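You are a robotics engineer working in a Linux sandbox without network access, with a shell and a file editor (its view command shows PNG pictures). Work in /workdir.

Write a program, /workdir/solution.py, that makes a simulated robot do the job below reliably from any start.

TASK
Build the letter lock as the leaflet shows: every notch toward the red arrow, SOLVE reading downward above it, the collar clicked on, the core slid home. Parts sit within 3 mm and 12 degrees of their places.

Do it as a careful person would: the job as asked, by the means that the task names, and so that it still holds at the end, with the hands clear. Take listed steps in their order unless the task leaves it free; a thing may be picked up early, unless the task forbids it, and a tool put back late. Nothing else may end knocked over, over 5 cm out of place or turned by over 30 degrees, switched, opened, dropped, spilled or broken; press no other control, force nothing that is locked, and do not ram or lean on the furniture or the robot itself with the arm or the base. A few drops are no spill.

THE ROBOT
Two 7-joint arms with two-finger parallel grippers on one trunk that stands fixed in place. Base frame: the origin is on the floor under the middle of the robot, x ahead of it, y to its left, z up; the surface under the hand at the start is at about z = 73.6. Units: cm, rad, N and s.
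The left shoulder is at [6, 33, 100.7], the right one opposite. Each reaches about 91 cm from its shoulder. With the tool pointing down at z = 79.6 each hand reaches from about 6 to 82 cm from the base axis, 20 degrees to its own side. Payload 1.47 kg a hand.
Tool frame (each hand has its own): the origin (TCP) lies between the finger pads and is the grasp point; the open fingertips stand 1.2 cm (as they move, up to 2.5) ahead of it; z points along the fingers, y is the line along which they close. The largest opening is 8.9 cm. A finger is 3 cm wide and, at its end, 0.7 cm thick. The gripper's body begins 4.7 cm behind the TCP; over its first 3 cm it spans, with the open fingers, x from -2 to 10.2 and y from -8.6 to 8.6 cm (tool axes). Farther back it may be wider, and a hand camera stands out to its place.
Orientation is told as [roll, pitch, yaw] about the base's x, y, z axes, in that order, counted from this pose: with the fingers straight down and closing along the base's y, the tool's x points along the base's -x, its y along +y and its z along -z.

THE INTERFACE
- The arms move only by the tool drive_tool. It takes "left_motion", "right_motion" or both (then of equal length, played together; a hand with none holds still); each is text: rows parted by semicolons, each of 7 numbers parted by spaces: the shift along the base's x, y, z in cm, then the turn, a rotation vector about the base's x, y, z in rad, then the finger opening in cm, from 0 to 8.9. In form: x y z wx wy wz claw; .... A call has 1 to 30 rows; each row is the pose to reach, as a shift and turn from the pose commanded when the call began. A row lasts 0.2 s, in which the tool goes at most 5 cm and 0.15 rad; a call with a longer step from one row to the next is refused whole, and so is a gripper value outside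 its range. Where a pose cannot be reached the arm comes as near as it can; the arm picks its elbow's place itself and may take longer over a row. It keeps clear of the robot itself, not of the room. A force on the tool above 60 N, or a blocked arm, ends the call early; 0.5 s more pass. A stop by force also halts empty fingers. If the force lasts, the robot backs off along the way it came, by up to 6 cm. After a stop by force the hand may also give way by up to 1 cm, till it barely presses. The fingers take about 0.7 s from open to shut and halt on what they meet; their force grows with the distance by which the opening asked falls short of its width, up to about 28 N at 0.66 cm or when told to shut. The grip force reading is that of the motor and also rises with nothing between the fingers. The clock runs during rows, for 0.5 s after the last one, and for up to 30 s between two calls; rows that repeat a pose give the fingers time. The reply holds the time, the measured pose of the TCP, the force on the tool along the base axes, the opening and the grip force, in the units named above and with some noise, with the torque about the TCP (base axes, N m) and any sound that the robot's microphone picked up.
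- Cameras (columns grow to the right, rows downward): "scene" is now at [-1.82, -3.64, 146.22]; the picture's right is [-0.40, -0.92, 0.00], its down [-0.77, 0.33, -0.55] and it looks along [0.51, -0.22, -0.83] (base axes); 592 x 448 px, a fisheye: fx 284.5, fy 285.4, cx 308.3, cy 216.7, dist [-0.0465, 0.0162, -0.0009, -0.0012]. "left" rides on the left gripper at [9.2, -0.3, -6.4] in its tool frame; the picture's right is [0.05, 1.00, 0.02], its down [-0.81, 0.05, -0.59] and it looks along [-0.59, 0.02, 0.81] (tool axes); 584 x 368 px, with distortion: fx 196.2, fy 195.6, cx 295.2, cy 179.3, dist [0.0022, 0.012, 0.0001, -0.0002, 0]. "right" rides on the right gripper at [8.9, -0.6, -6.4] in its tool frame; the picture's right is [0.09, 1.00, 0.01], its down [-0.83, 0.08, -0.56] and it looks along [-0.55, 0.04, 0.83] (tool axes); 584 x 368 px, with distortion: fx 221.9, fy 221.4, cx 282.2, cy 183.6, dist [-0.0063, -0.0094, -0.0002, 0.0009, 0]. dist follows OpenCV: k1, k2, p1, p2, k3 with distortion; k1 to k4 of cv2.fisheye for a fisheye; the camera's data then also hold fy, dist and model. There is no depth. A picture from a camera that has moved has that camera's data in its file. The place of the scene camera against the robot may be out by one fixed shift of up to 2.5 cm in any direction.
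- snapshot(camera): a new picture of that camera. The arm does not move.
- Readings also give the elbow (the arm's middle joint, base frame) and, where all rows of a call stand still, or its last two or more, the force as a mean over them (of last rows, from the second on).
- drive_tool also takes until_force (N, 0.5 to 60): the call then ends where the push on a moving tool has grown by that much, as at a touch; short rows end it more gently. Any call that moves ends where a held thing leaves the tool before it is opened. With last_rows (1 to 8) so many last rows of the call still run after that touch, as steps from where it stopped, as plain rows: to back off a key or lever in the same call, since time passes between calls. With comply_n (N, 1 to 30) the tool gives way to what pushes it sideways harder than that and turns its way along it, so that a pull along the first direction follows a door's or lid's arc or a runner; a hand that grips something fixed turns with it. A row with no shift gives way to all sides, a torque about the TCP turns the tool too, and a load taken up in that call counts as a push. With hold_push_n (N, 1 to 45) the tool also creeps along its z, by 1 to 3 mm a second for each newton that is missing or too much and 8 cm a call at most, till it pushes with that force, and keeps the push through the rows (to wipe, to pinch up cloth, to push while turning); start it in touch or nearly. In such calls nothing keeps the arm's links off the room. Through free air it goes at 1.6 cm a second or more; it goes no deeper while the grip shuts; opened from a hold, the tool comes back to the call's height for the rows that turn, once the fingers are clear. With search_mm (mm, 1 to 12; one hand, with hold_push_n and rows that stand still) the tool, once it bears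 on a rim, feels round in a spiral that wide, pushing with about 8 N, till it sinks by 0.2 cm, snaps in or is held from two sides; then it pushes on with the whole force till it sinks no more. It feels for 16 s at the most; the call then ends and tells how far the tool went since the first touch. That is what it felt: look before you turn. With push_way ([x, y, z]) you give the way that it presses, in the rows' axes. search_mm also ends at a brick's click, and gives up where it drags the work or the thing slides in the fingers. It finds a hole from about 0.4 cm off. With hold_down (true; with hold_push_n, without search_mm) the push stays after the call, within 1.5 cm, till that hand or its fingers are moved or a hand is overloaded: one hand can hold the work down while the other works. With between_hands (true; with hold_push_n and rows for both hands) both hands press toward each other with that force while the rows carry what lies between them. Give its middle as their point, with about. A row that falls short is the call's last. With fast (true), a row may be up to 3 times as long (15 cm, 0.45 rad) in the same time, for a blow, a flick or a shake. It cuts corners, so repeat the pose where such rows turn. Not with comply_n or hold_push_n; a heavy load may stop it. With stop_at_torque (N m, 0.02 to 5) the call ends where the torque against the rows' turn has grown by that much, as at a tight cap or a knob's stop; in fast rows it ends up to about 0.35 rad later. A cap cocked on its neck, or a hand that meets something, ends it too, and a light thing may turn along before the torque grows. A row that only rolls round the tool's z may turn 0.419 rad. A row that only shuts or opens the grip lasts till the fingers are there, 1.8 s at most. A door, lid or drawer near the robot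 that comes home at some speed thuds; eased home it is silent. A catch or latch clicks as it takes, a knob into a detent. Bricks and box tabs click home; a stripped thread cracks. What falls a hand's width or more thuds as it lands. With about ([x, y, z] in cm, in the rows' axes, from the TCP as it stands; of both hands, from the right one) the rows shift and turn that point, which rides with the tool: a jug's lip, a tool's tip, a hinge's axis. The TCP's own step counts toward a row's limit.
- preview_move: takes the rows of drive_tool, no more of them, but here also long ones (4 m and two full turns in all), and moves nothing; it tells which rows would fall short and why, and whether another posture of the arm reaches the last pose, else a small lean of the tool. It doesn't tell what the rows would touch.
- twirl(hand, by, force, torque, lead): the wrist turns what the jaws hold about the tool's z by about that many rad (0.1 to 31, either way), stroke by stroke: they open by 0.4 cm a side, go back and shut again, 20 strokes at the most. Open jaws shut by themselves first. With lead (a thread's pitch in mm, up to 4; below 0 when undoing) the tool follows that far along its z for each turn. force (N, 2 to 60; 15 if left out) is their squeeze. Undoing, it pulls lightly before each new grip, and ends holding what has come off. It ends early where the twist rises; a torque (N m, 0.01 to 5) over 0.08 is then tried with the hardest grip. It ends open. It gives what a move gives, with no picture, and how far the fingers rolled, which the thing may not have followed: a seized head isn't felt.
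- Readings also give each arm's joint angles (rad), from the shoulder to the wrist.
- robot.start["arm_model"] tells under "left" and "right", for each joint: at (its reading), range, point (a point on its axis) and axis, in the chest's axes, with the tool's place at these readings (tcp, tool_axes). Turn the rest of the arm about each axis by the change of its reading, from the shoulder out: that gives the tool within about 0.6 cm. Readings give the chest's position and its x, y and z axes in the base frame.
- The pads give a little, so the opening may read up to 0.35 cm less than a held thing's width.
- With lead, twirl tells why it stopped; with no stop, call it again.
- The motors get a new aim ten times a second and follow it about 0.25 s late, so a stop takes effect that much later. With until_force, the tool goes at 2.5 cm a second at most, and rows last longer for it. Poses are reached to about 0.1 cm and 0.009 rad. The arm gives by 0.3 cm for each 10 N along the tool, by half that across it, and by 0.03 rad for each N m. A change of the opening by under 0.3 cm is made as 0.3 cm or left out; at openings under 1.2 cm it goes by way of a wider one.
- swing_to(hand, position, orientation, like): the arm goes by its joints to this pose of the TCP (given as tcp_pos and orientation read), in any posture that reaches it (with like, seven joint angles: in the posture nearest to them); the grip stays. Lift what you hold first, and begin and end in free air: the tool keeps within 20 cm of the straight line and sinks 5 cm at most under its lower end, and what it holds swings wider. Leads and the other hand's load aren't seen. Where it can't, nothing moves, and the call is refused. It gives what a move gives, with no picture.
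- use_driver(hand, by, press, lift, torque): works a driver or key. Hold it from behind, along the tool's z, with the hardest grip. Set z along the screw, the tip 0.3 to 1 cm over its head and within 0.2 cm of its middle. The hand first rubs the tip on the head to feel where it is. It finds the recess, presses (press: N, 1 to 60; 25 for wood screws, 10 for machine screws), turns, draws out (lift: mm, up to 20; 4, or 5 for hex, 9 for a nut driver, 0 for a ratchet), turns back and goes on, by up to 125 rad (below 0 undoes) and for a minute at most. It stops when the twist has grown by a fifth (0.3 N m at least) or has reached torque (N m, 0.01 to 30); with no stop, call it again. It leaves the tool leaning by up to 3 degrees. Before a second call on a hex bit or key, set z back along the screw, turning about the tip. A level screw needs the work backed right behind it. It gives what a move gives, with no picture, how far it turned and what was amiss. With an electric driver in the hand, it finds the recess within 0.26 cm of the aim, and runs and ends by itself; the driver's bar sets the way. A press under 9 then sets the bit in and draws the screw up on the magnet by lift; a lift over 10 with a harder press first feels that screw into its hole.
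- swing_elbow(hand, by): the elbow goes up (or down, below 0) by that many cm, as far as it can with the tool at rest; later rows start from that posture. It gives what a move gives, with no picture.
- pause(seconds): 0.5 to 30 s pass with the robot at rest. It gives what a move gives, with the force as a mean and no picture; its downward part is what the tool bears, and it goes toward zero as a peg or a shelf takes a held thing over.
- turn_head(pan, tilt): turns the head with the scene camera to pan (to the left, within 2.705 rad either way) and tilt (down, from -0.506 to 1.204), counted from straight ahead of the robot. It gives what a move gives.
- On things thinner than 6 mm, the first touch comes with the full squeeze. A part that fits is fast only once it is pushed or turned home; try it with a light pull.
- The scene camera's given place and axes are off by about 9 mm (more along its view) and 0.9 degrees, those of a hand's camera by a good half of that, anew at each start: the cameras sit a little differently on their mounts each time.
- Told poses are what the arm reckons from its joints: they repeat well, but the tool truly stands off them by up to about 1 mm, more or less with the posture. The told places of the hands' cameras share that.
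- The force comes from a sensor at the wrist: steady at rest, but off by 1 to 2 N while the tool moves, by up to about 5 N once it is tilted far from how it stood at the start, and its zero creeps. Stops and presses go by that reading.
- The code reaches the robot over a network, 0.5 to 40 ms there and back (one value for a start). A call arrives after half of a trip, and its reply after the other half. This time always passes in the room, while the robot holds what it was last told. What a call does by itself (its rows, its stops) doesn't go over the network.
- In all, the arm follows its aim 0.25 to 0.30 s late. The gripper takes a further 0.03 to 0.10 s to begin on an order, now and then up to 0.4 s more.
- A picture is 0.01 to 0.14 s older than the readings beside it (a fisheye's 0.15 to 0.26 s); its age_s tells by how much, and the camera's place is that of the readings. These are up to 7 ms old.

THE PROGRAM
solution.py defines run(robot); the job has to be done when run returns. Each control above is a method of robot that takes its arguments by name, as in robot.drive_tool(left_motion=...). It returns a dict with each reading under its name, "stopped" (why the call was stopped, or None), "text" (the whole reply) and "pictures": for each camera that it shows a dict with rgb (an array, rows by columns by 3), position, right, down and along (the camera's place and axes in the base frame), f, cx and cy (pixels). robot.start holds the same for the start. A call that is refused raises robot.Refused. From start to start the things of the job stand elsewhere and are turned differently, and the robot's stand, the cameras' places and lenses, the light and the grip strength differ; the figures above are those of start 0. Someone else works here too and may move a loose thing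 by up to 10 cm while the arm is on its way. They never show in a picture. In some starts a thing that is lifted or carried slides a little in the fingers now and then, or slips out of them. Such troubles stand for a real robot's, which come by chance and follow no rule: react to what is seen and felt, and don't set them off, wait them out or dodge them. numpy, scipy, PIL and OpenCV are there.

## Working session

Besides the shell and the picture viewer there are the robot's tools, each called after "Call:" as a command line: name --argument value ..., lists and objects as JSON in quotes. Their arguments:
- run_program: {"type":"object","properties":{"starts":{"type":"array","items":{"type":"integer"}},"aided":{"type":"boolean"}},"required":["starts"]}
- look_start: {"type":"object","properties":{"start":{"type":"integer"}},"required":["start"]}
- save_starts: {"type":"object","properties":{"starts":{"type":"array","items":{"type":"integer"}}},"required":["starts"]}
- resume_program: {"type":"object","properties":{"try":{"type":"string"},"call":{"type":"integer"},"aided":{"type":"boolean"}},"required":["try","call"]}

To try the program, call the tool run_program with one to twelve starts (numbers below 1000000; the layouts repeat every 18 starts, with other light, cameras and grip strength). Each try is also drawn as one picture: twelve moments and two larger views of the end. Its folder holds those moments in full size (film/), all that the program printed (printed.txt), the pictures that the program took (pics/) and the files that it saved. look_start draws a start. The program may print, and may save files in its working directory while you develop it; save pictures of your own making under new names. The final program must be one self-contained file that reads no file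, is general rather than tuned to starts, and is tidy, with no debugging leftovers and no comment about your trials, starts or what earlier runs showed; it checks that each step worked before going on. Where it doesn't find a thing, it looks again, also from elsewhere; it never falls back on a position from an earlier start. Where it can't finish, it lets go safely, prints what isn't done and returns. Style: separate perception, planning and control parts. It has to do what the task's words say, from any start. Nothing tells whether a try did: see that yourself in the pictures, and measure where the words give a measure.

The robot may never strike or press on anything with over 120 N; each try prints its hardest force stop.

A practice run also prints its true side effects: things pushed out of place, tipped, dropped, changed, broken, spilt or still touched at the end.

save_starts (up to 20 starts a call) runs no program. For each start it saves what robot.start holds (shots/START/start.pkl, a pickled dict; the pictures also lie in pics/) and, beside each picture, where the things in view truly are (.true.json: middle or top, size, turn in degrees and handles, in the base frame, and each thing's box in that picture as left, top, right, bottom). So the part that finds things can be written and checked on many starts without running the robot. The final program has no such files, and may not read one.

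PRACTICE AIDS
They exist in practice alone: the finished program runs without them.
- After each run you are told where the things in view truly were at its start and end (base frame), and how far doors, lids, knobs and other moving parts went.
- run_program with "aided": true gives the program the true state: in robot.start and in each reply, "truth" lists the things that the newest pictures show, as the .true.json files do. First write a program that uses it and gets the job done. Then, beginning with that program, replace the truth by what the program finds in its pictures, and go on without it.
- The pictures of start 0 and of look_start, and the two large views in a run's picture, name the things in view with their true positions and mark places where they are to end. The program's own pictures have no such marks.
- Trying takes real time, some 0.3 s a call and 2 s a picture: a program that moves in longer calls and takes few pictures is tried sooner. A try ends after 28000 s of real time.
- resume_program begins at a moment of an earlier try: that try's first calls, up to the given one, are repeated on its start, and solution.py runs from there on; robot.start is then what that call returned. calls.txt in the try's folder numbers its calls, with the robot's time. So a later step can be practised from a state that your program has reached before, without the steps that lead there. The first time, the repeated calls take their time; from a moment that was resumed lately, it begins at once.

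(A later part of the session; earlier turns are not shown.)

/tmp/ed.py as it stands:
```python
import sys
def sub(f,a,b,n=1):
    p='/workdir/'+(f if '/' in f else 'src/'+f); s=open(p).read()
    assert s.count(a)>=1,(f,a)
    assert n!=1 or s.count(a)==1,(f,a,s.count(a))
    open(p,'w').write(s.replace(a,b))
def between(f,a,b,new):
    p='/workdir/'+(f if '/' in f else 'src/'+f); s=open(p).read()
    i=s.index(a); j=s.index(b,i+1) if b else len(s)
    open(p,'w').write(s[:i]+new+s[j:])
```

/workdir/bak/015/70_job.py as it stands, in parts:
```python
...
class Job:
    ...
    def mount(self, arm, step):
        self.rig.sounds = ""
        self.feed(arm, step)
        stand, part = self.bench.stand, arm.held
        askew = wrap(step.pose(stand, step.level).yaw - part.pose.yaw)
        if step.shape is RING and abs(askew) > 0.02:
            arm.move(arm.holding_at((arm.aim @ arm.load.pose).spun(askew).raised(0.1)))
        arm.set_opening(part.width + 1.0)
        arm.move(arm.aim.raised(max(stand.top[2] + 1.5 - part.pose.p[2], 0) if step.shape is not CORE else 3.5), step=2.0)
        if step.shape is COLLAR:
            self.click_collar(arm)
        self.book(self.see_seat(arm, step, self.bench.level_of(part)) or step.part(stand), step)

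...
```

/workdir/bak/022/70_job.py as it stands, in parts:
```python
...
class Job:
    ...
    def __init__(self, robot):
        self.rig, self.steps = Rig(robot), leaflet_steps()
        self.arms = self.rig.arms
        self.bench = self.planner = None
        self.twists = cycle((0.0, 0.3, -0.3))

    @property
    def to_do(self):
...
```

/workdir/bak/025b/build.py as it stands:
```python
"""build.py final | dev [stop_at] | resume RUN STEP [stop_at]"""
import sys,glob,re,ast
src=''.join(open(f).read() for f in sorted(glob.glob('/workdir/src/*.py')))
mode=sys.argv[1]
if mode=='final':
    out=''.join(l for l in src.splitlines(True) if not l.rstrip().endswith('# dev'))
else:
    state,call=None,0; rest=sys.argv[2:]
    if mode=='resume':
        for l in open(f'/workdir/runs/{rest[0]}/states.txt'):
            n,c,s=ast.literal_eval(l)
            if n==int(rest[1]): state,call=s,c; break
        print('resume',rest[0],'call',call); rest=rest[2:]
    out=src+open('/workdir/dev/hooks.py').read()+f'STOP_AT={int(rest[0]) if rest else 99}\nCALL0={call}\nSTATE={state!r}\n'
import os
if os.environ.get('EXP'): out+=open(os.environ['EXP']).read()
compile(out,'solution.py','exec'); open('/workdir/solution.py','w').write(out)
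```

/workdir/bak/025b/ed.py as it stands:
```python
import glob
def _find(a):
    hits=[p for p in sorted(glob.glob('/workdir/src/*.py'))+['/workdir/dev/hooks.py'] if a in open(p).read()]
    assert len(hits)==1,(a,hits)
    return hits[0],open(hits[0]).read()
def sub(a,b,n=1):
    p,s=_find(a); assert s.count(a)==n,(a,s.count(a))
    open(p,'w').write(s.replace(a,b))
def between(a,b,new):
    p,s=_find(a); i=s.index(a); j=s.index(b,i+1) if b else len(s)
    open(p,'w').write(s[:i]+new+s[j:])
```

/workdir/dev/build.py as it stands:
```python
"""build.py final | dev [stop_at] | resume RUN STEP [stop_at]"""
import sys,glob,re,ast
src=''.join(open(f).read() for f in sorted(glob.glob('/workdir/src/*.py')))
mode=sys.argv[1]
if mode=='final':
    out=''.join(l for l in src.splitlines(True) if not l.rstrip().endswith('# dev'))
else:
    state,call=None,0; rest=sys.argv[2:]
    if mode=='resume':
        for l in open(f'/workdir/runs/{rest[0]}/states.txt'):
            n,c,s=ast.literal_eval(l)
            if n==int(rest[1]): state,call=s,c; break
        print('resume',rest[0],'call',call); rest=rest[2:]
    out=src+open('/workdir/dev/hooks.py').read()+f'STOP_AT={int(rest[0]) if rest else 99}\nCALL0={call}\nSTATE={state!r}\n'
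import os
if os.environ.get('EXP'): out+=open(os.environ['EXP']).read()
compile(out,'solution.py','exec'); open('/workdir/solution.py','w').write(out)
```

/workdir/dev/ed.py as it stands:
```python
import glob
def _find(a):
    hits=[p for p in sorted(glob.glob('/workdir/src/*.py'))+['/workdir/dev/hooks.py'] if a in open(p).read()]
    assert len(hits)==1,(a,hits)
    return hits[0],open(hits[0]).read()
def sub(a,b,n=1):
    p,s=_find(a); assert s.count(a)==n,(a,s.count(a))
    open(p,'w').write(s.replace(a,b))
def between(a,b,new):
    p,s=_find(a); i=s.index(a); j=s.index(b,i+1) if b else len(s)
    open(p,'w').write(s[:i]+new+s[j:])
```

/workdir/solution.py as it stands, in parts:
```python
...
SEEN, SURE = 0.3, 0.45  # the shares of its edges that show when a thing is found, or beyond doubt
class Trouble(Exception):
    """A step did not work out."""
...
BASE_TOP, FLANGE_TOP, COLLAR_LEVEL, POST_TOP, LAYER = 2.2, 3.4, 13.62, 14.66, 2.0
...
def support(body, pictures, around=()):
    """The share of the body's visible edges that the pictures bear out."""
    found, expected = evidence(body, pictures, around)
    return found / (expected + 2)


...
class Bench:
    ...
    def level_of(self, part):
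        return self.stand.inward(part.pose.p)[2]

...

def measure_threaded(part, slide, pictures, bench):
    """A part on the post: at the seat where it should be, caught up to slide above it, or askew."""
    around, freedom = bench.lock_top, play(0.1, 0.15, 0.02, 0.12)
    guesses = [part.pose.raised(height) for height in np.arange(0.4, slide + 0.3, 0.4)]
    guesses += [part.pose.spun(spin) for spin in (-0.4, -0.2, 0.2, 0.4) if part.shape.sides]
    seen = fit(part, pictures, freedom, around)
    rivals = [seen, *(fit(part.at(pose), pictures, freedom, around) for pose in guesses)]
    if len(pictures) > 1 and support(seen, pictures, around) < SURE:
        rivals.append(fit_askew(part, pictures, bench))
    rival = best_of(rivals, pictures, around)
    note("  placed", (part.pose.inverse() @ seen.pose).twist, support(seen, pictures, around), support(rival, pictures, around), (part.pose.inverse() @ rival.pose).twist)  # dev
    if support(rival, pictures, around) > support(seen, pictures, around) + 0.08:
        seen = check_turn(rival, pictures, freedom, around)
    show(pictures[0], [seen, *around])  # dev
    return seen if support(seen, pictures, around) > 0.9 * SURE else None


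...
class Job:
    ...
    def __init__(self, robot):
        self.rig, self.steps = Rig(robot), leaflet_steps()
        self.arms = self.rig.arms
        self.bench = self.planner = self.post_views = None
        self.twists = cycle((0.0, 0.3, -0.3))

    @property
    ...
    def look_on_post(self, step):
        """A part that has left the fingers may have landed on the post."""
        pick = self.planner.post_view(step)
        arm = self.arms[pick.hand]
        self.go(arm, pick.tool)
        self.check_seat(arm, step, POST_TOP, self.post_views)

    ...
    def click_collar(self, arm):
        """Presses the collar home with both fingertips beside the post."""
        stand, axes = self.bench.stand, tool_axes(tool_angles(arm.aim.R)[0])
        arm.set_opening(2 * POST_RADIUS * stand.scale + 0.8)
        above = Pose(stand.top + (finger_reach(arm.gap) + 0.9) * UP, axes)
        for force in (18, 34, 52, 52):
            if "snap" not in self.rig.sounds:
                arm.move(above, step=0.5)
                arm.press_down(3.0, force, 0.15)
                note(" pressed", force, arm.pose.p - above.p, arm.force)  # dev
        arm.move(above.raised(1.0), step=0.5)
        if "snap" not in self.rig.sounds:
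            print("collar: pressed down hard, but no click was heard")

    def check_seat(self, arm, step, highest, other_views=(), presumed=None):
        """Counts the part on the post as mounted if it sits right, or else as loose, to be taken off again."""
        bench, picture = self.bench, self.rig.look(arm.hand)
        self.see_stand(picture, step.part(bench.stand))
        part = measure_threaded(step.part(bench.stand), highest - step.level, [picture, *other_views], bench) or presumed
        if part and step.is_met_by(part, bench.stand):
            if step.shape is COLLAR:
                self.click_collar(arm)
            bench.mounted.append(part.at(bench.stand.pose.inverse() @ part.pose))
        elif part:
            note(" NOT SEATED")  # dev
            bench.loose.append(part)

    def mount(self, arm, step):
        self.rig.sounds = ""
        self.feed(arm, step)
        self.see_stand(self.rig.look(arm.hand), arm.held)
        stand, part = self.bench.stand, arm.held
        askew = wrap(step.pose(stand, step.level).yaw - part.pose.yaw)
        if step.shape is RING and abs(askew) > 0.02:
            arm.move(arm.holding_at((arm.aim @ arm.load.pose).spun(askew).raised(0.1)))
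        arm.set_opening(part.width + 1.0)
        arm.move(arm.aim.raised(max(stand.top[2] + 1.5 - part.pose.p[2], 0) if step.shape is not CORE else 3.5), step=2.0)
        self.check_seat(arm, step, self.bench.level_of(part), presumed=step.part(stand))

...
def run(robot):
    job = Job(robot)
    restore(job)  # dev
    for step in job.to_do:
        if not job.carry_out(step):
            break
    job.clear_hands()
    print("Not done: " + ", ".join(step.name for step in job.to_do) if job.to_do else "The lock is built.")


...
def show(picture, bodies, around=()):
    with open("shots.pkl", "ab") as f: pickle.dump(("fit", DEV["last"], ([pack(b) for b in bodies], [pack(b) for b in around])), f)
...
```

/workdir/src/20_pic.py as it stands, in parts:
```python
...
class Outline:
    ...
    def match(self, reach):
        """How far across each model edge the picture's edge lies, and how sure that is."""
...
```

Call:
run_program --starts '[126,275,252,209,245,232]' --aided true

```text
start 126: the program ran to its end; ended at 1003 s after 645 calls; force stops 0; side effects: none; picture: runs/030_start126/film.png
truly, at the start (base frame, cm): lock stand middle [43.2, -21.5, 82.1], turned 170.0 degrees; spacer ring middle [36.8, 12.6, 75.0], turned 93.0 degrees; brass tumbler middle [46.2, 26.8, 75.1], turned 75.0 degrees; letter ring middle [37.0, -37.5, 75.6], turned 137.0 degrees; spacer ring middle [45.8, 13.5, 75.4], turned 126.0 degrees; brass tumbler middle [42.8, 22.0, 75.6], turned -101.0 degrees; letter ring middle [39.4, -53.3, 75.6], turned 53.0 degrees; spacer ring middle [26.5, -49.9, 75.4], turned 115.0 degrees; brass tumbler middle [54.0, 12.4, 75.6], turned 162.0 degrees; letter ring middle [39.2, -44.4, 75.6], turned 162.0 degrees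; spacer ring middle [54.7, -1.6, 75.4], turned 174.0 degrees; brass tumbler middle [39.5, -0.2, 75.6], turned 8.0 degrees; letter ring middle [46.7, -46.1, 75.6], turned -84.0 degrees; spacer ring middle [64.5, 8.4, 75.4], turned -164.0 degrees; brass tumbler middle [70.0, 18.0, 75.6], turned -96.0 degrees; letter ring middle [52.5, -38.6, 75.6], turned -73.0 degrees
truly, at the end (base frame, cm): lock stand middle [43.2, -21.5, 82.1], turned 170.0 degrees; spacer ring middle [43.2, -21.4, 78.7], turned 169.0 degrees; letter ring middle [43.1, -21.5, 87.4], turned -70.0 degrees; spacer ring middle [43.2, -21.5, 84.5], turned 170.0 degrees; letter ring middle [43.3, -21.5, 81.6], turned -131.0 degrees; spacer ring middle [43.1, -21.5, 82.5], turned 169.0 degrees; letter ring middle [43.2, -21.5, 79.6], turned 110.0 degrees; spacer ring middle [43.2, -21.5, 80.6], turned 169.0 degrees; letter ring middle [43.2, -21.5, 83.5], turned 50.0 degrees; spacer ring middle [43.2, -21.5, 86.4], turned 171.0 degrees; brass tumbler middle [43.1, -21.5, 87.4], turned 170.0 degrees; letter ring middle [43.3, -21.5, 85.4], turned -10.0 degrees; toothed core middle [43.2, -21.3, 84.7], turned 170.0 degrees; lock collar middle [43.2, -21.5, 88.7], turned 168.0 degrees
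tumbler 2: the tumbler is no longer where it was
tumbler 4: the tumbler is not between the fingers
The lock is built.
real time 1505 s, cpu 196 s

start 275: the program ran to its end; ended at 916 s after 608 calls; force stops 0; side effects: none; picture: runs/030_start275/film.png
truly, at the start (base frame, cm): lock stand middle [53.4, -18.5, 82.5], turned -63.0 degrees; spacer ring middle [37.6, 3.1, 75.7], turned -164.0 degrees; brass tumbler middle [34.0, 17.2, 75.9], turned -91.0 degrees; letter ring middle [49.6, -36.7, 75.9], turned 141.0 degrees; spacer ring middle [50.2, 2.9, 75.7], turned 175.0 degrees; brass tumbler middle [45.3, 16.5, 75.9], turned 175.0 degrees; letter ring middle [66.8, -49.9, 75.9], turned -108.0 degrees; spacer ring middle [45.3, -5.3, 75.7], turned -140.0 degrees; brass tumbler middle [65.5, 17.3, 75.9], turned 61.0 degrees; letter ring middle [56.2, -44.2, 75.9], turned -62.0 degrees; spacer ring middle [59.6, -0.2, 75.7], turned -79.0 degrees; brass tumbler middle [59.4, 8.4, 75.9], turned 120.0 degrees; letter ring middle [70.2, -39.1, 75.9], turned -16.0 degrees; spacer ring middle [42.8, 23.3, 75.7], turned 36.0 degrees; brass tumbler middle [53.6, 13.2, 75.9], turned 33.0 degrees; letter ring middle [72.6, -32.0, 75.9], turned 141.0 degrees
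truly, at the end (base frame, cm): lock stand middle [53.5, -18.5, 82.5], turned -63.0 degrees; letter ring middle [53.5, -18.5, 80.0], turned -122.0 degrees; letter ring middle [53.5, -18.5, 85.9], turned 117.0 degrees; brass tumbler middle [53.5, -18.5, 87.9], turned -63.0 degrees; letter ring middle [53.5, -18.5, 83.9], turned 177.0 degrees; spacer ring middle [53.5, -18.5, 84.9], turned -63.0 degrees; letter ring middle [53.5, -18.6, 82.0], turned -4.0 degrees; spacer ring middle [53.5, -18.5, 86.9], turned -63.0 degrees; letter ring middle [53.5, -18.5, 87.9], turned 57.0 degrees; toothed core middle [53.3, -18.6, 85.1], turned -64.0 degrees; lock collar middle [53.5, -18.5, 89.2], turned -63.0 degrees; orange t-shirt middle [64.7, 41.3, 78.6], its own corners (two of the hem, then the upper outer ends) [[59.1, 37.8, 74.5], [63.6, 42.6, 74.4], [74.4, 42.7, 74.4], [68.0, 36.8, 74.4]], the middle of its top edge [70.1, 40.9, 78.6], 16% lying open
ring V: the letter ring is not between the fingers
The lock is built.
real time 1308 s, cpu 103 s

start 252: the program ran to its end; ended at 961 s after 647 calls; force stops 0; side effects: none; picture: runs/030_start252/film.png
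truly, at the start (base frame, cm): lock stand middle [43.2, -21.5, 82.1], turned 170.0 degrees; spacer ring middle [36.8, 12.6, 75.0], turned 93.0 degrees; brass tumbler middle [46.2, 26.8, 75.1], turned 75.0 degrees; letter ring middle [37.0, -37.5, 75.6], turned 137.0 degrees; spacer ring middle [45.8, 13.5, 75.4], turned 126.0 degrees; brass tumbler middle [42.8, 22.0, 75.6], turned -101.0 degrees; letter ring middle [39.4, -53.3, 75.6], turned 53.0 degrees; spacer ring middle [26.5, -49.9, 75.4], turned 115.0 degrees; brass tumbler middle [54.0, 12.4, 75.6], turned 162.0 degrees; letter ring middle [39.2, -44.4, 75.6], turned 162.0 degrees; spacer ring middle [54.7, -1.6, 75.4], turned 174.0 degrees; brass tumbler middle [39.5, -0.2, 75.6], turned 8.0 degrees; letter ring middle [46.7, -46.1, 75.6], turned -84.0 degrees; spacer ring middle [64.5, 8.4, 75.4], turned -164.0 degrees; brass tumbler middle [70.0, 18.0, 75.6], turned -96.0 degrees; letter ring middle [52.5, -38.6, 75.6], turned -73.0 degrees
truly, at the end (base frame, cm): lock stand middle [43.2, -21.5, 82.1], turned 170.0 degrees; spacer ring middle [43.2, -21.5, 78.7], turned 170.0 degrees; letter ring middle [43.3, -21.4, 87.4], turned -70.0 degrees; spacer ring middle [43.3, -21.5, 84.5], turned 170.0 degrees; letter ring middle [43.2, -21.5, 81.6], turned -129.0 degrees; spacer ring middle [43.2, -21.5, 82.5], turned 170.0 degrees; letter ring middle [43.3, -21.5, 79.6], turned 110.0 degrees; spacer ring middle [43.2, -21.5, 80.6], turned 169.0 degrees; letter ring middle [43.3, -21.5, 83.5], turned 50.0 degrees; spacer ring middle [43.2, -21.5, 86.4], turned 171.0 degrees; brass tumbler middle [43.2, -21.5, 87.4], turned 169.0 degrees; letter ring middle [43.2, -21.5, 85.4], turned -10.0 degrees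; toothed core middle [43.2, -21.4, 84.7], turned 168.0 degrees; lock collar middle [43.2, -21.5, 88.7], turned 170.0 degrees
collar: the collar is not between the fingers
The lock is built.
real time 1461 s, cpu 120 s

start 209: the program ran to its end; ended at 838 s after 567 calls; force stops 0; side effects: none; picture: runs/030_start209/film.png
truly, at the start (base frame, cm): lock stand middle [44.5, 7.6, 81.5], turned -86.0 degrees; spacer ring middle [40.7, 31.4, 74.9], turned -38.0 degrees; brass tumbler middle [31.1, 49.2, 73.8], turned 9.0 degrees; letter ring middle [35.5, -13.2, 75.1], turned 161.0 degrees; spacer ring middle [27.4, 29.9, 74.9], turned 8.0 degrees; brass tumbler middle [24.8, 41.3, 75.1], turned 71.0 degrees; letter ring middle [50.0, -15.4, 75.1], turned 165.0 degrees; spacer ring middle [38.9, 24.4, 74.9], turned -83.0 degrees; brass tumbler middle [58.4, 19.4, 75.1], turned 90.0 degrees; letter ring middle [43.8, -30.6, 75.1], turned 61.0 degrees; spacer ring middle [39.8, 39.5, 74.9], turned -143.0 degrees; brass tumbler middle [51.8, 31.4, 75.1], turned 94.0 degrees; letter ring middle [59.6, -17.4, 75.1], turned -59.0 degrees; spacer ring middle [55.0, -25.8, 74.9], turned -110.0 degrees; brass tumbler middle [56.0, 45.1, 74.8], turned -25.0 degrees; letter ring middle [56.2, -6.5, 75.1], turned -62.0 degrees
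truly, at the end (base frame, cm): lock stand middle [44.5, 7.6, 81.5], turned -86.0 degrees; spacer ring middle [44.5, 7.6, 78.1], turned -86.0 degrees; letter ring middle [44.5, 7.5, 79.1], turned -144.0 degrees; spacer ring middle [44.5, 7.6, 85.6], turned -86.0 degrees; letter ring middle [44.5, 7.6, 82.8], turned 154.0 degrees; spacer ring middle [44.5, 7.5, 80.0], turned -85.0 degrees; letter ring middle [44.6, 7.5, 80.9], turned -25.0 degrees; spacer ring middle [44.5, 7.5, 81.9], turned -86.0 degrees; letter ring middle [44.5, 7.6, 84.7], turned 94.0 degrees; spacer ring middle [44.5, 7.6, 83.8], turned -87.0 degrees; letter ring middle [44.5, 7.5, 86.6], turned 33.0 degrees; toothed core middle [44.4, 7.6, 84.0], turned -85.0 degrees; lock collar middle [44.5, 7.6, 87.8], turned -85.0 degrees; orange t-shirt middle [55.1, 65.1, 78.1], its own corners (two of the hem, then the upper outer ends) [[49.8, 61.6, 73.8], [54.3, 66.2, 73.8], [65.1, 66.2, 73.8], [58.0, 60.8, 73.7]], the middle of its top edge [58.4, 64.5, 79.6], 15% lying open; t-shirt box middle [55.8, 65.9, 76.2], turned -169.0 degrees
The lock is built.
real time 1276 s, cpu 100 s

start 245: the program ran to its end; ended at 956 s after 621 calls; force stops 0; side effects: none; picture: runs/030_start245/film.png
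truly, at the start (base frame, cm): lock stand middle [44.5, 7.6, 81.5], turned -86.0 degrees; spacer ring middle [40.7, 31.4, 74.9], turned -38.0 degrees; brass tumbler middle [31.1, 49.2, 73.8], turned 9.0 degrees; letter ring middle [35.5, -13.2, 75.1], turned 161.0 degrees; spacer ring middle [27.4, 29.9, 74.9], turned 8.0 degrees; brass tumbler middle [24.8, 41.3, 75.1], turned 71.0 degrees; letter ring middle [50.0, -15.4, 75.1], turned 165.0 degrees; spacer ring middle [38.9, 24.4, 74.9], turned -83.0 degrees; brass tumbler middle [58.4, 19.4, 75.1], turned 90.0 degrees; letter ring middle [43.8, -30.6, 75.1], turned 61.0 degrees; spacer ring middle [39.8, 39.5, 74.9], turned -143.0 degrees; brass tumbler middle [51.8, 31.4, 75.1], turned 94.0 degrees; letter ring middle [59.6, -17.4, 75.1], turned -59.0 degrees; spacer ring middle [55.0, -25.8, 74.9], turned -110.0 degrees; brass tumbler middle [56.0, 45.1, 74.8], turned -25.0 degrees; letter ring middle [56.2, -6.5, 75.1], turned -62.0 degrees
truly, at the end (base frame, cm): lock stand middle [44.5, 7.6, 81.5], turned -86.0 degrees; spacer ring middle [44.5, 7.5, 83.8], turned -86.0 degrees; letter ring middle [44.5, 7.5, 80.9], turned -26.0 degrees; spacer ring middle [44.5, 7.6, 85.6], turned -85.0 degrees; letter ring middle [44.5, 7.6, 82.8], turned 153.0 degrees; letter ring middle [44.6, 7.5, 79.1], turned -147.0 degrees; letter ring middle [44.4, 7.5, 86.6], turned 35.0 degrees; spacer ring middle [44.5, 7.5, 81.9], turned -87.0 degrees; letter ring middle [44.6, 7.6, 84.7], turned 94.0 degrees; toothed core middle [44.4, 7.6, 84.0], turned -85.0 degrees; lock collar middle [44.5, 7.6, 87.8], turned -84.0 degrees; orange t-shirt middle [55.1, 65.1, 78.1], its own corners (two of the hem, then the upper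 outer ends) [[49.8, 61.6, 73.8], [54.3, 66.2, 73.8], [65.1, 66.2, 73.8], [58.0, 60.8, 73.7]], the middle of its top edge [58.4, 64.5, 79.6], 15% lying open; t-shirt box middle [55.8, 65.9, 76.2], turned -169.0 degrees
spacer 1: the spacer is no longer where it was
The lock is built.
real time 1487 s, cpu 129 s

start 232: the program ran to its end; ended at 965 s after 633 calls; force stops 0; side effects: none; picture: runs/030_start232/film.png
truly, at the start (base frame, cm): lock stand middle [42.1, 1.3, 83.3], turned 106.0 degrees; spacer ring middle [31.5, 24.6, 76.3], turned -113.0 degrees; brass tumbler middle [34.7, 38.3, 76.8], turned 155.0 degrees; letter ring middle [51.9, -32.5, 76.8], turned -67.0 degrees; spacer ring middle [28.3, -1.0, 76.3], turned 44.0 degrees; brass tumbler middle [40.2, 16.8, 76.8], turned 174.0 degrees; letter ring middle [39.5, -31.9, 76.8], turned -133.0 degrees; spacer ring middle [29.1, -24.8, 76.6], turned 83.0 degrees; brass tumbler middle [51.9, 19.8, 76.8], turned -24.0 degrees; letter ring middle [38.0, -17.0, 76.8], turned -178.0 degrees; spacer ring middle [70.3, 27.4, 75.3], turned -172.0 degrees; brass tumbler middle [53.8, 0.3, 76.8], turned 178.0 degrees; letter ring middle [32.4, -34.0, 76.8], turned -35.0 degrees; spacer ring middle [40.3, 29.2, 76.6], turned -53.0 degrees; brass tumbler middle [48.2, 45.3, 75.5], turned 170.0 degrees; letter ring middle [54.1, -19.4, 76.8], turned -159.0 degrees
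truly, at the end (base frame, cm): lock stand middle [42.1, 1.3, 83.3], turned 106.0 degrees; spacer ring middle [42.1, 1.2, 87.6], turned 105.0 degrees; letter ring middle [42.2, 1.3, 82.8], turned 165.0 degrees; spacer ring middle [42.1, 1.3, 81.8], turned 105.0 degrees; letter ring middle [42.1, 1.3, 84.7], turned -14.0 degrees; spacer ring middle [42.1, 1.2, 85.6], turned 106.0 degrees; letter ring middle [42.1, 1.4, 80.8], turned 45.0 degrees; spacer ring middle [42.2, 1.3, 83.7], turned 106.0 degrees; letter ring middle [42.0, 1.3, 88.5], turned -134.0 degrees; spacer ring middle [42.2, 1.3, 79.9], turned 105.0 degrees; brass tumbler middle [42.0, 1.3, 88.5], turned 106.0 degrees; letter ring middle [42.1, 1.3, 86.6], turned -74.0 degrees; toothed core middle [42.2, 1.3, 85.8], turned 108.0 degrees; lock collar middle [42.1, 1.3, 89.8], turned 106.0 degrees
ring E: the letter ring is no longer where it was
The lock is built.
real time 1350 s, cpu 114 s
```

```bash
cd /workdir; cat > dev/health.py <<'EOF'
import sys,re,numpy as np
for run in sys.argv[1:]:
    L=open(f'/workdir/runs/{run}/log.txt').read().splitlines()
    def last(k): return sorted((float(l.split()[-1]),l.split()[0]) for l in L if f']   {k} ' in l)
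    pl=sorted((float(l.split(']')[2].split()[0]),l.split()[0]) for l in L if ']   placed' in l)
    le=[]
    for l in L:
        if 'letters' in l:
            v=np.array(l.split('[')[2].rstrip(']').split(),float); s=np.sort(v); le.append((round(s[-1]-s[-2],1),int(v.argmax()),l.split()[0]))
    print(run,'seen',last('seen')[:2],'held',last('held')[:2],'stand',last('stand')[:1],'placed',pl[:2],'letters',sorted(le)[:2],[x for x in le if x[1]],'caught',sum('CAUGHT' in l for l in L),'notseated',sum('NOT SEATED' in l for l in L),'refused',sum('REFUSED' in l for l in L),[l for l in L if 'SOUND' in l or 'TROUBLE' in l])
EOF
python3 dev/health.py $(ls runs | grep ^030); grep -h CAUGHT runs/030*/log.txt | cut -c1-150
```

```text
030_start126 seen [(0.016, '[165]'), (0.431, '[621]')] held [(0.354, '[633]'), (0.362, '[630]')] stand [(0.377, '[577]')] placed [(0.427, '[73]'), (0.46, '[644]')] letters [(np.float64(0.7), 0, '[335]'), (np.float64(0.7), 0, '[563]')] [(np.float64(8.0), 2, '[242]')] caught 0 notseated 0 refused 0 ['[165] TROUBLE tumbler 2 the tumbler is no longer where it was', '[400] SOUND thud', '[400] TROUBLE tumbler 4 the tumbler is not between the fingers', '[607] SOUND snap']
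030_start209 seen [(0.407, '[543]'), (0.504, '[166]')] held [(0.381, '[552]'), (0.388, '[555]')] stand [(0.411, '[215]')] placed [(0.447, '[566]'), (0.448, '[101]')] letters [(np.float64(0.2), 2, '[389]'), (np.float64(0.3), 0, '[482]')] [(np.float64(4.9), 5, '[195]'), (np.float64(0.6), 5, '[293]'), (np.float64(0.2), 2, '[389]')] caught 2 notseated 0 refused 0 ['[536] SOUND snap']
030_start232 seen [(0.028, '[108]'), (0.385, '[609]')] held [(0.397, '[618]'), (0.397, '[621]')] stand [(0.36, '[184]')] placed [(0.385, '[632]'), (0.458, '[221]')] letters [(np.float64(0.0), 8, '[108]'), (np.float64(0.1), 0, '[344]')] [(np.float64(0.0), 8, '[108]'), (np.float64(7.2), 5, '[157]'), (np.float64(7.1), 5, '[163]'), (np.float64(0.7), 2, '[528]')] caught 0 notseated 0 refused 0 ['[108] TROUBLE ring E the letter ring is no longer where it was', '[589] SOUND snap']
030_start245 seen [(0.048, '[51]'), (0.476, '[597]')] held [(0.358, '[458]'), (0.36, '[461]')] stand [(0.376, '[172]')] placed [(0.452, '[122]'), (0.475, '[297]')] letters [(np.float64(0.1), 0, '[420]'), (np.float64(0.3), 3, '[507]')] [(np.float64(1.8), 1, '[427]'), (np.float64(0.3), 3, '[507]'), (np.float64(0.4), 4, '[513]')] caught 3 notseated 0 refused 0 ['[51] TROUBLE spacer 1 the spacer is no longer where it was', '[590] SOUND snap']
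030_start252 seen [(0.473, '[619]'), (0.485, '[568]')] held [(0.358, '[637]'), (0.362, '[628]')] stand [(0.399, '[311]')] placed [(0.39, '[73]'), (0.427, '[646]')] letters [(np.float64(1.5), 0, '[486]'), (np.float64(1.7), 0, '[384]')] [(np.float64(8.4), 5, '[194]'), (np.float64(20.5), 1, '[200]')] caught 5 notseated 0 refused 0 ['[519] TROUBLE collar the collar is not between the fingers', '[612] SOUND snap']
030_start275 seen [(0.551, '[497]'), (0.564, '[584]')] held [(0.367, '[596]'), (0.384, '[593]')] stand [(0.453, '[477]')] placed [(0.478, '[159]'), (0.478, '[607]')] letters [(np.float64(0.4), 0, '[526]'), (np.float64(2.4), 2, '[341]')] [(np.float64(2.4), 2, '[341]'), (np.float64(3.7), 4, '[433]')] caught 2 notseated 0 refused 0 ['[197] TROUBLE ring V the letter ring is not between the fingers', '[570] SOUND snap']
[273]  CAUGHT [0.029 0.031 5.97 ] m 6.072 s 0.000 [0. 0.] 0.000 [-1.2 -0.4 -0.4]
[369]  CAUGHT [-0.055  0.029  3.993] m 4.195 s 0.000 [0. 0.] 0.000 [-1.2 -0.1 -0.5]
[535]  CAUGHT [0.042 0.008 1.197] m 1.076 s 0.010 [0. 0.] 0.000 [ 0.5 -0.3  0.6]
[540]  CAUGHT [-0.045  0.034  1.276] m 1.076 s 0.002 [ 0.008 -0.1  ] 0.000 [ 0.2 -0.2  0.5]
[545]  CAUGHT [0.007 0.015 1.184] m 1.076 s 0.008 [-0.009  0.1  ] 0.000 [ 0.4 -0.5  0.7]
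[222]  CAUGHT [ 0.022 -0.019  0.99 ] m 1.111 s 0.000 [0. 0.] 0.000 [-0.4 -0.5 -0.1]
[400]  CAUGHT [ 0.    -0.06   0.917] m 1.111 s 0.010 [0. 0.] 0.000 [-0.2 -0.7  0.2]
[405]  CAUGHT [-0.02  -0.033  1.083] m 1.111 s 0.009 [-0.063 -0.077] 0.000 [-0.6 -1.2  0.6]
[410]  CAUGHT [0.028 0.025 1.265] m 1.111 s 0.026 [0.065 0.076] 0.000 [-0.3 -0.6  1.1]
[634]  CAUGHT [0.054 0.054 4.583] m 10.874 s 0.000 [0. 0.] 0.000 [-0.7 -0.8 -0.5]
[262]  CAUGHT [ 0.012 -0.005  0.991] m 1.129 s 0.000 [0. 0.] 0.000 [ 0.3  0.5 -1. ]
[267]  CAUGHT [ 0.016 -0.068  0.933] m 1.129 s 0.000 [0.056 0.083] 0.000 [-0.1  0.1 -1.3]
```

```bash
cd /workdir && for r in 209 232 245; do echo == $r; python3 - $r <<'EOF'
import sys,numpy as np
for l in open(f'/workdir/runs/030_start{sys.argv[1]}/log.txt'):
    if 'letters' in l:
        v=np.array(l.split('[')[2].rstrip(']\n').split(),float); s=np.sort(v); print(l.split()[0],'%d:%.1f/%.1f(%d)'%(v.argmax(),s[-1],s[-2],np.argsort(v)[-2]),end=' ')
    elif '] ring ' in l: print('\n',l.split()[2],l[l.index('grip'):].strip(),end=' ')
print()
EOF
done
```

```text
== 209

 E grip [2.618 0.54 ] 1.300 [107] 0:14.9/11.7(7) [114] 0:28.6/16.4(7) [118] 0:28.7/16.5(7) [122] 0:28.8/16.7(7) 
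 V grip [1.571 0.54 ] 1.300 [195] 5:19.8/14.9(8) 
 V grip [1.571 0.54 ] 1.300 [201] 0:30.0/21.7(7) [208] 0:36.2/19.9(10) [212] 0:37.3/20.8(10) [215] 0:37.4/19.6(10) 
 L grip [ 1.571 -0.   ] 1.300 [293] 5:4.5/3.9(8) 
 L grip [ 2.618 -0.   ] 1.300 [297] 0:9.3/8.2(7) [304] 0:21.9/16.0(7) [308] 0:22.6/16.0(7) [311] 0:23.0/16.1(7) 
 O grip [ 2.618 -0.   ] 1.300 [389] 2:4.0/3.8(7) 
 O grip [-1.571 -0.   ] 1.300 [395] 0:7.6/6.3(3) [402] 0:21.2/10.0(1) [406] 0:21.7/10.2(1) [409] 0:22.4/10.3(1) 
 S grip [-1.571 -0.   ] 1.300 [482] 0:4.3/4.0(1) [489] 0:21.0/10.4(1) [493] 0:21.6/10.3(1) [496] 0:21.5/10.1(1) 
== 232

 E grip [0.524 0.54 ] 1.300 [108] 8:0.5/0.5(8) 
 E grip [2.618 0.54 ] 1.300 [157] 5:16.1/8.9(8) 
 E grip [2.618 0.54 ] 1.300 [163] 5:17.3/10.2(8) 
 E grip [-2.618  0.54 ] 1.300 [169] 0:36.4/19.7(9) [176] 0:32.8/13.4(7) [180] 0:33.7/13.7(7) [184] 0:32.1/13.8(7) 
 V grip [-1.571  0.54 ] 1.300 [257] 0:14.9/6.8(1) [264] 0:31.0/11.1(1) [268] 0:28.8/11.1(1) [271] 0:29.5/10.6(1) 
 L grip [ 0.524 -0.   ] 1.300 [344] 0:3.6/3.5(9) [351] 0:17.8/10.8(6) [355] 0:20.1/12.2(6) [358] 0:20.6/11.7(6) 
 O grip [ 1.571 -0.   ] 1.300 [435] 0:5.2/4.3(4) [442] 0:17.7/10.3(10) [446] 0:20.5/10.5(10) [449] 0:19.9/10.3(10) 
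 S grip [ 1.571 -0.   ] 1.300 [528] 2:4.9/4.2(10) 
 S grip [ 0.524 -0.   ] 1.300 [534] 0:10.4/8.1(6) [541] 0:19.5/11.1(6) [545] 0:20.1/11.6(6) [548] 0:20.1/11.5(6) 
== 245

 E grip [-2.618  0.54 ] 1.300 [157] 0:8.5/6.9(7) [164] 0:18.9/11.5(7) [168] 0:17.1/11.1(7) [172] 0:19.0/11.7(7) 
 V grip [2.618 0.54 ] 1.300 [244] 0:39.5/22.5(7) [251] 0:76.1/40.0(7) [256] 0:76.7/41.5(7) [259] 0:73.3/41.1(7) 
 L grip [ 2.618 -0.   ] 1.300 [333] 0:2.7/2.3(7) [340] 0:10.5/8.9(7) [344] 0:11.0/9.1(7) [347] 0:11.2/8.9(7) 
 O grip [ 2.618 -0.   ] 1.300 [420] 0:2.0/1.9(5) [427] 1:9.3/7.5(5) [431] 0:9.6/7.5(4) [434] 0:10.4/7.6(4) 
 S grip [-0.524 -0.   ] 1.300 [507] 3:2.5/2.2(10) 
 S grip [-1.571 -0.   ] 1.300 [513] 4:4.6/4.2(3) 
 S grip [-0.524 -0.   ] 1.300 [519] 0:6.8/6.0(4) [526] 0:10.3/6.6(6) [530] 0:10.0/6.5(6) [533] 0:10.2/6.5(6) [538] 0:10.5/7.1(6) [543] 0:10.2/6.8(6) [548] 0:10.1/6.8(6) 
```

```bash
cd /workdir && python3 - <<'EOF'
import glob,numpy as np,collections,re
R=collections.defaultdict(list)
for f in sorted(glob.glob('runs/0[23]*/log.txt')+glob.glob('runs/019*/log.txt')):
    if f[5:8] in('022','023','020','021') or '025_start126' in f: continue
    cur=None
    for l in open(f):
        m=re.match(r'\[\d+\] (\w+).* grip \[\s*(\S+)\s+(\S+?)\s*\]',l)
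        if m: cur=(m[1],round(float(m[3]),2)+0.); n=0; rat=[]
        if 'CAUGHT' in l: n+=1
        if 'letters' in l:
            v=np.sort(np.array(l.split('[')[2].rstrip(']\n').split(),float)); rat.append(v[-1]/max(v[-2],.01))
        if ' fed ' in l: R[cur].append((n,rat[-1] if rat and f[5:8]>'023' else np.nan))
for k in sorted(R):
    a=np.array(R[k]); print(k,len(a),'caught share %.2f'%np.mean(a[:,0]>0),'max',a[:,0].max(),'ratios',np.sort(a[:,1])[:6].round(2))
EOF
```

```text
('collar', -0.54) 1 caught share 0.00 max 0.0 ratios [nan]
('collar', 0.0) 21 caught share 0.00 max 0.0 ratios [nan nan nan nan nan nan]
('collar', 0.2) 1 caught share 0.00 max 0.0 ratios [nan]
('core', 0.0) 23 caught share 0.09 max 4.0 ratios [nan nan nan nan nan nan]
('ring', -0.25) 7 caught share 0.00 max 0.0 ratios [1.24 1.43 1.55 1.72 1.76 1.83]
('ring', 0.0) 62 caught share 0.05 max 3.0 ratios [1.26 1.37 1.43 1.49 1.61 1.61]
('ring', 0.54) 47 caught share 0.11 max 8.0 ratios [1.62 1.65 1.66 1.67 1.67 1.69]
('spacer', -0.75) 1 caught share 0.00 max 0.0 ratios [nan]
('spacer', -0.54) 1 caught share 0.00 max 0.0 ratios [nan]
('spacer', -0.2) 4 caught share 0.00 max 0.0 ratios [nan nan nan nan]
('spacer', 0.0) 103 caught share 0.06 max 4.0 ratios [nan nan nan nan nan nan]
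('spacer', 0.2) 7 caught share 0.00 max 0.0 ratios [nan nan nan nan nan nan]
('spacer', 0.54) 2 caught share 0.00 max 0.0 ratios [nan nan]
('tumbler', -0.45) 4 caught share 0.00 max 0.0 ratios [nan nan nan nan]
('tumbler', -0.25) 7 caught share 0.00 max 0.0 ratios [nan nan nan nan nan nan]
('tumbler', 0.0) 92 caught share 0.07 max 2.0 ratios [nan nan nan nan nan nan]
('tumbler', 0.25) 10 caught share 0.10 max 1.0 ratios [nan nan nan nan nan nan]
('tumbler', 0.54) 2 caught share 0.00 max 0.0 ratios [nan nan]
```

```bash
cd /workdir && python3 dev/build.py final && cp solution.py /tmp/final.py && cp bak/026/solution.py solution.py; wc /tmp/final.py; for n in 100 110 120; do awk -v n=$n 'length>n' /tmp/final.py | wc -l; done; python3 -m black --version; python3 -m yapf --version; python3 -m pyflakes --version; python3 -m pylint --version; grep -h -B3 "not between the fingers" runs/0{15,16,19,24,25,30}*/log.txt | grep -E "gap|TROUBLE" | cut -c1-100
```

```text
 1944 10998 95124 /tmp/final.py
158
56
19
[54]   gap -0.694 force [-0.4  0.5  2.8] grip 0.100
[55] TROUBLE spacer 1 the spacer is not between the fingers
[169]   gap 0.024 force [-0.1  0.3 -0.1] grip 16.800
[173] TROUBLE ring E the letter ring is not between the fingers
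[80]   gap -0.744 force [-0.2 -0.1  0.1] grip 0.100
[81] TROUBLE tumbler 1 the tumbler is not between the fingers
[263]   gap 0.056 force [0.1 0.4 0.5] grip 19.700
[266] TROUBLE tumbler 3 the tumbler is not between the fingers
[403]   gap 0.056 force [-0.2  0.4  0.6] grip 20.400
[406] TROUBLE tumbler 4 the tumbler is not between the fingers
[580]   gap 0.011 force [-0.4  0.2 -0.3] grip 19.700
[585] TROUBLE ring S the letter ring is not between the fingers
[669]   gap 0.025 force [-0.7  0.   0. ] grip 27.200
[671] TROUBLE collar the collar is not between the fingers
[54]   gap -0.710 force [0.9 1.3 2.7] grip 0.700
[55] TROUBLE spacer 1 the spacer is not between the fingers
[122]   gap -0.699 force [-0.1  0.4  1.6] grip 0.400
[123] TROUBLE ring E the letter ring is not between the fingers
[806]   gap -0.735 force [-0.6 -0.3 -0.1] grip 0.000
[807] TROUBLE tumbler 2 the tumbler is not between the fingers
[212]   gap 0.045 force [0.1 0.  0. ] grip 26.700
[216] TROUBLE tumbler 2 the tumbler is not between the fingers
[279] TROUBLE tumbler 2 the tumbler is not between the fingers
[335]   gap 0.022 force [ 2.7 -0.4  0.5] grip 26.400
[337] TROUBLE ring V the letter ring is not between the fingers
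[455]   gap 0.038 force [-0.2  0.1  0.4] grip 20.700
[458] TROUBLE tumbler 5 the tumbler is not between the fingers
[538]   gap 0.007 force [0.4 0.2 0.2] grip 25.100
[542] TROUBLE collar the collar is not between the fingers
[396]   gap 0.052 force [1.9 2.1 3.4] grip 27.200
[400] TROUBLE tumbler 4 the tumbler is not between the fingers
[518]   gap -0.642 force [-0.7 -1.   0.4] grip 0.100
[519] TROUBLE collar the collar is not between the fingers
[196]   gap -0.666 force [ 0.5  0.5 -0.3] grip 0.300
[197] TROUBLE ring V the letter ring is not between the fingers
python3.13: No module named black
python3.13: No module named yapf
python3.13: No module named pyflakes
python3.13: No module named pylint
```

```bash
cd /workdir && grep -E '^\[(50[5-9]|51[0-9]|52[0-9]|53[0-9])\]' runs/030_start252/log.txt | cut -c1-160; grep -E '^\[(18[5-9]|19[0-9]|20[0-9]|21[0-9]|22[0-9])\]' runs/030_start275/log.txt | cut -c1-160;  grep -E '^\[(39[0-9]|40[0-9]|41[0-9]|42[0-9])\]' runs/030_start126/log.txt | cut -c1-160
```

```text
[505]   stand [ 43.227 -21.5  ] [0.009 0.071] -0.004 0.404
[509]   stand [ 43.23  -21.527] [ 0.003 -0.027] 0.004 0.478
[509]   placed [-0.106 -0.077  0.108  0.012  0.001 -0.006] 0.704 0.706 [-0.108 -0.083  0.114  0.01   0.004 -0.006]
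[509] collar right collar [ 56.96  -16.737  75.127] tilt 0.000 grip [ 2.094 -0.   ] 1.300
[515]   red [1.234] False
[515]   seen [0.037 0.008 0.03  0.002 0.001 0.008] 0.631
[518]   gap -0.642 force [-0.7 -1.   0.4] grip 0.100
[519] TROUBLE collar the collar is not between the fingers
[187]   stand [ 53.471 -18.522] [ 0.036 -0.058] -0.002 0.546
[187]   placed [ 0.002 -0.079  0.016  0.007 -0.002 -0.016] 0.571 0.572 [ 0.007 -0.081  0.012  0.005 -0.007 -0.017]
[187] ring V right letter ring [ 56.194 -44.166  75.318] tilt 0.000 grip [-2.618  0.54 ] 1.300
[193]   letters [30.4  8.   9.2 11.6  6.3 10.   8.9 11.7  8.3 11.3  5.9  7.4]
[193]   seen [ 0.002 -0.009  0.034 -0.     0.001 -0.002] 0.688
[194] TRUTH letter ring [ 56.7 -43.7  75.9] -62.000 0
[195] TRUTH letter ring [ 60.9 -39.6  75.9] -61.000 0
[196]   gap -0.666 force [ 0.5  0.5 -0.3] grip 0.300
[197] TROUBLE ring V the letter ring is not between the fingers
[393]   seen [ 0.017  0.05   0.038 -0.008 -0.005 -0.015] 0.561
[396]   gap 0.052 force [1.9 2.1 3.4] grip 27.200
[400] SOUND thud
[400] TROUBLE tumbler 4 the tumbler is not between the fingers
```

```bash
cd /workdir && cat > /tmp/e.py <<'EOF'
exec(open('/workdir/dev/ed.py').read())
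sub('''def measure_threaded(part, slide, pictures, bench):
    """A part on the post: at the seat where it should be, caught up to slide above it, or askew."""
''','''def measure_threaded(part, slide, pictures, bench, dropped):
    """A part on the post, at its seat or caught up to slide above it; None if it does not show.

    One that was dropped may also hang askew, and has to show more clearly.
    """
''')
sub('if len(pictures) > 1 and support(seen','if dropped and support(seen')
sub('''    return seen if support(seen, pictures, around) > 0.9 * SURE else None
''','''    least = 0.9 * SURE if dropped else 0.5 * SEEN
    return seen if support(seen, pictures, around) > least else None
''')
sub('self.check_seat(arm, step, POST_TOP, self.post_views)','self.check_seat(arm, step, POST_TOP, dropped=True)')
sub('def check_seat(self, arm, step, highest, other_views=(), presumed=None):','def check_seat(self, arm, step, highest, dropped=False):')
sub('''        part = measure_threaded(step.part(bench.stand), highest - step.level, [picture, *other_views], bench) or presumed
''','''        views = [picture, *self.post_views] if dropped else [picture]
        part = measure_threaded(step.part(bench.stand), highest - step.level, views, bench, dropped)
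''')
sub('''            bench.loose.append(part)

    def mount''','''            bench.loose.append(part)
        elif not dropped:
            raise Trouble(f"the {step.shape.name} does not show on the post")

    def mount''')
sub('self.bench.level_of(part), presumed=step.part(stand))','self.bench.level_of(part))')
sub('''        if "snap" not in self.rig.sounds:
            print("collar: pressed down hard, but no click was heard")
''','''        self.clicked = "snap" in self.rig.sounds
''')
sub('''        self.bench = self.planner = self.post_views = None
        self.twists = cycle((0.0, 0.3, -0.3))
''','''        self.bench = self.planner = None
        self.post_views, self.clicked = [], False
        self.twists = cycle((0.0, 0.3, -0.3))
''')
sub('''    print("Not done: " + ", ".join(step.name for step in job.to_do) if job.to_do else "The lock is built.")
''','''    undone = [step.name for step in job.to_do] + ([] if job.clicked else ["the collar's click"])
    print("Not done: " + ", ".join(undone) if undone else "The lock is built.")
''')
EOF
python3 /tmp/e.py; python3 dev/build.py final; cp solution.py /tmp/before_wrap.py; cp bak/026/solution.py solution.py; grep -h "SOUND" runs/0{24,25,30}*/log.txt | awk '{print $3,$4,$5}' | sort | uniq -c; grep -h -E "pressed" runs/0{24,25,30}*/log.txt | awk '{print $3}' | sort | uniq -c; for f in src/*.py; do awk 'length>100 && !/# dev$/ {print FILENAME":"FNR}' $f; done | cut -d: -f1 | uniq -c
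```

```text
     19 snap  
      4 thud  
     17 18
      8 34
      1 52
      5 src/10_shapes.py
      8 src/20_pic.py
     11 src/25_plan_view.py
     24 src/27_find.py
     10 src/28_letters.py
     23 src/30_bench.py
      1 src/40_kin.py
      3 src/45_room.py
     52 src/50_planner.py
      5 src/60_control.py
     14 src/70_job.py
```

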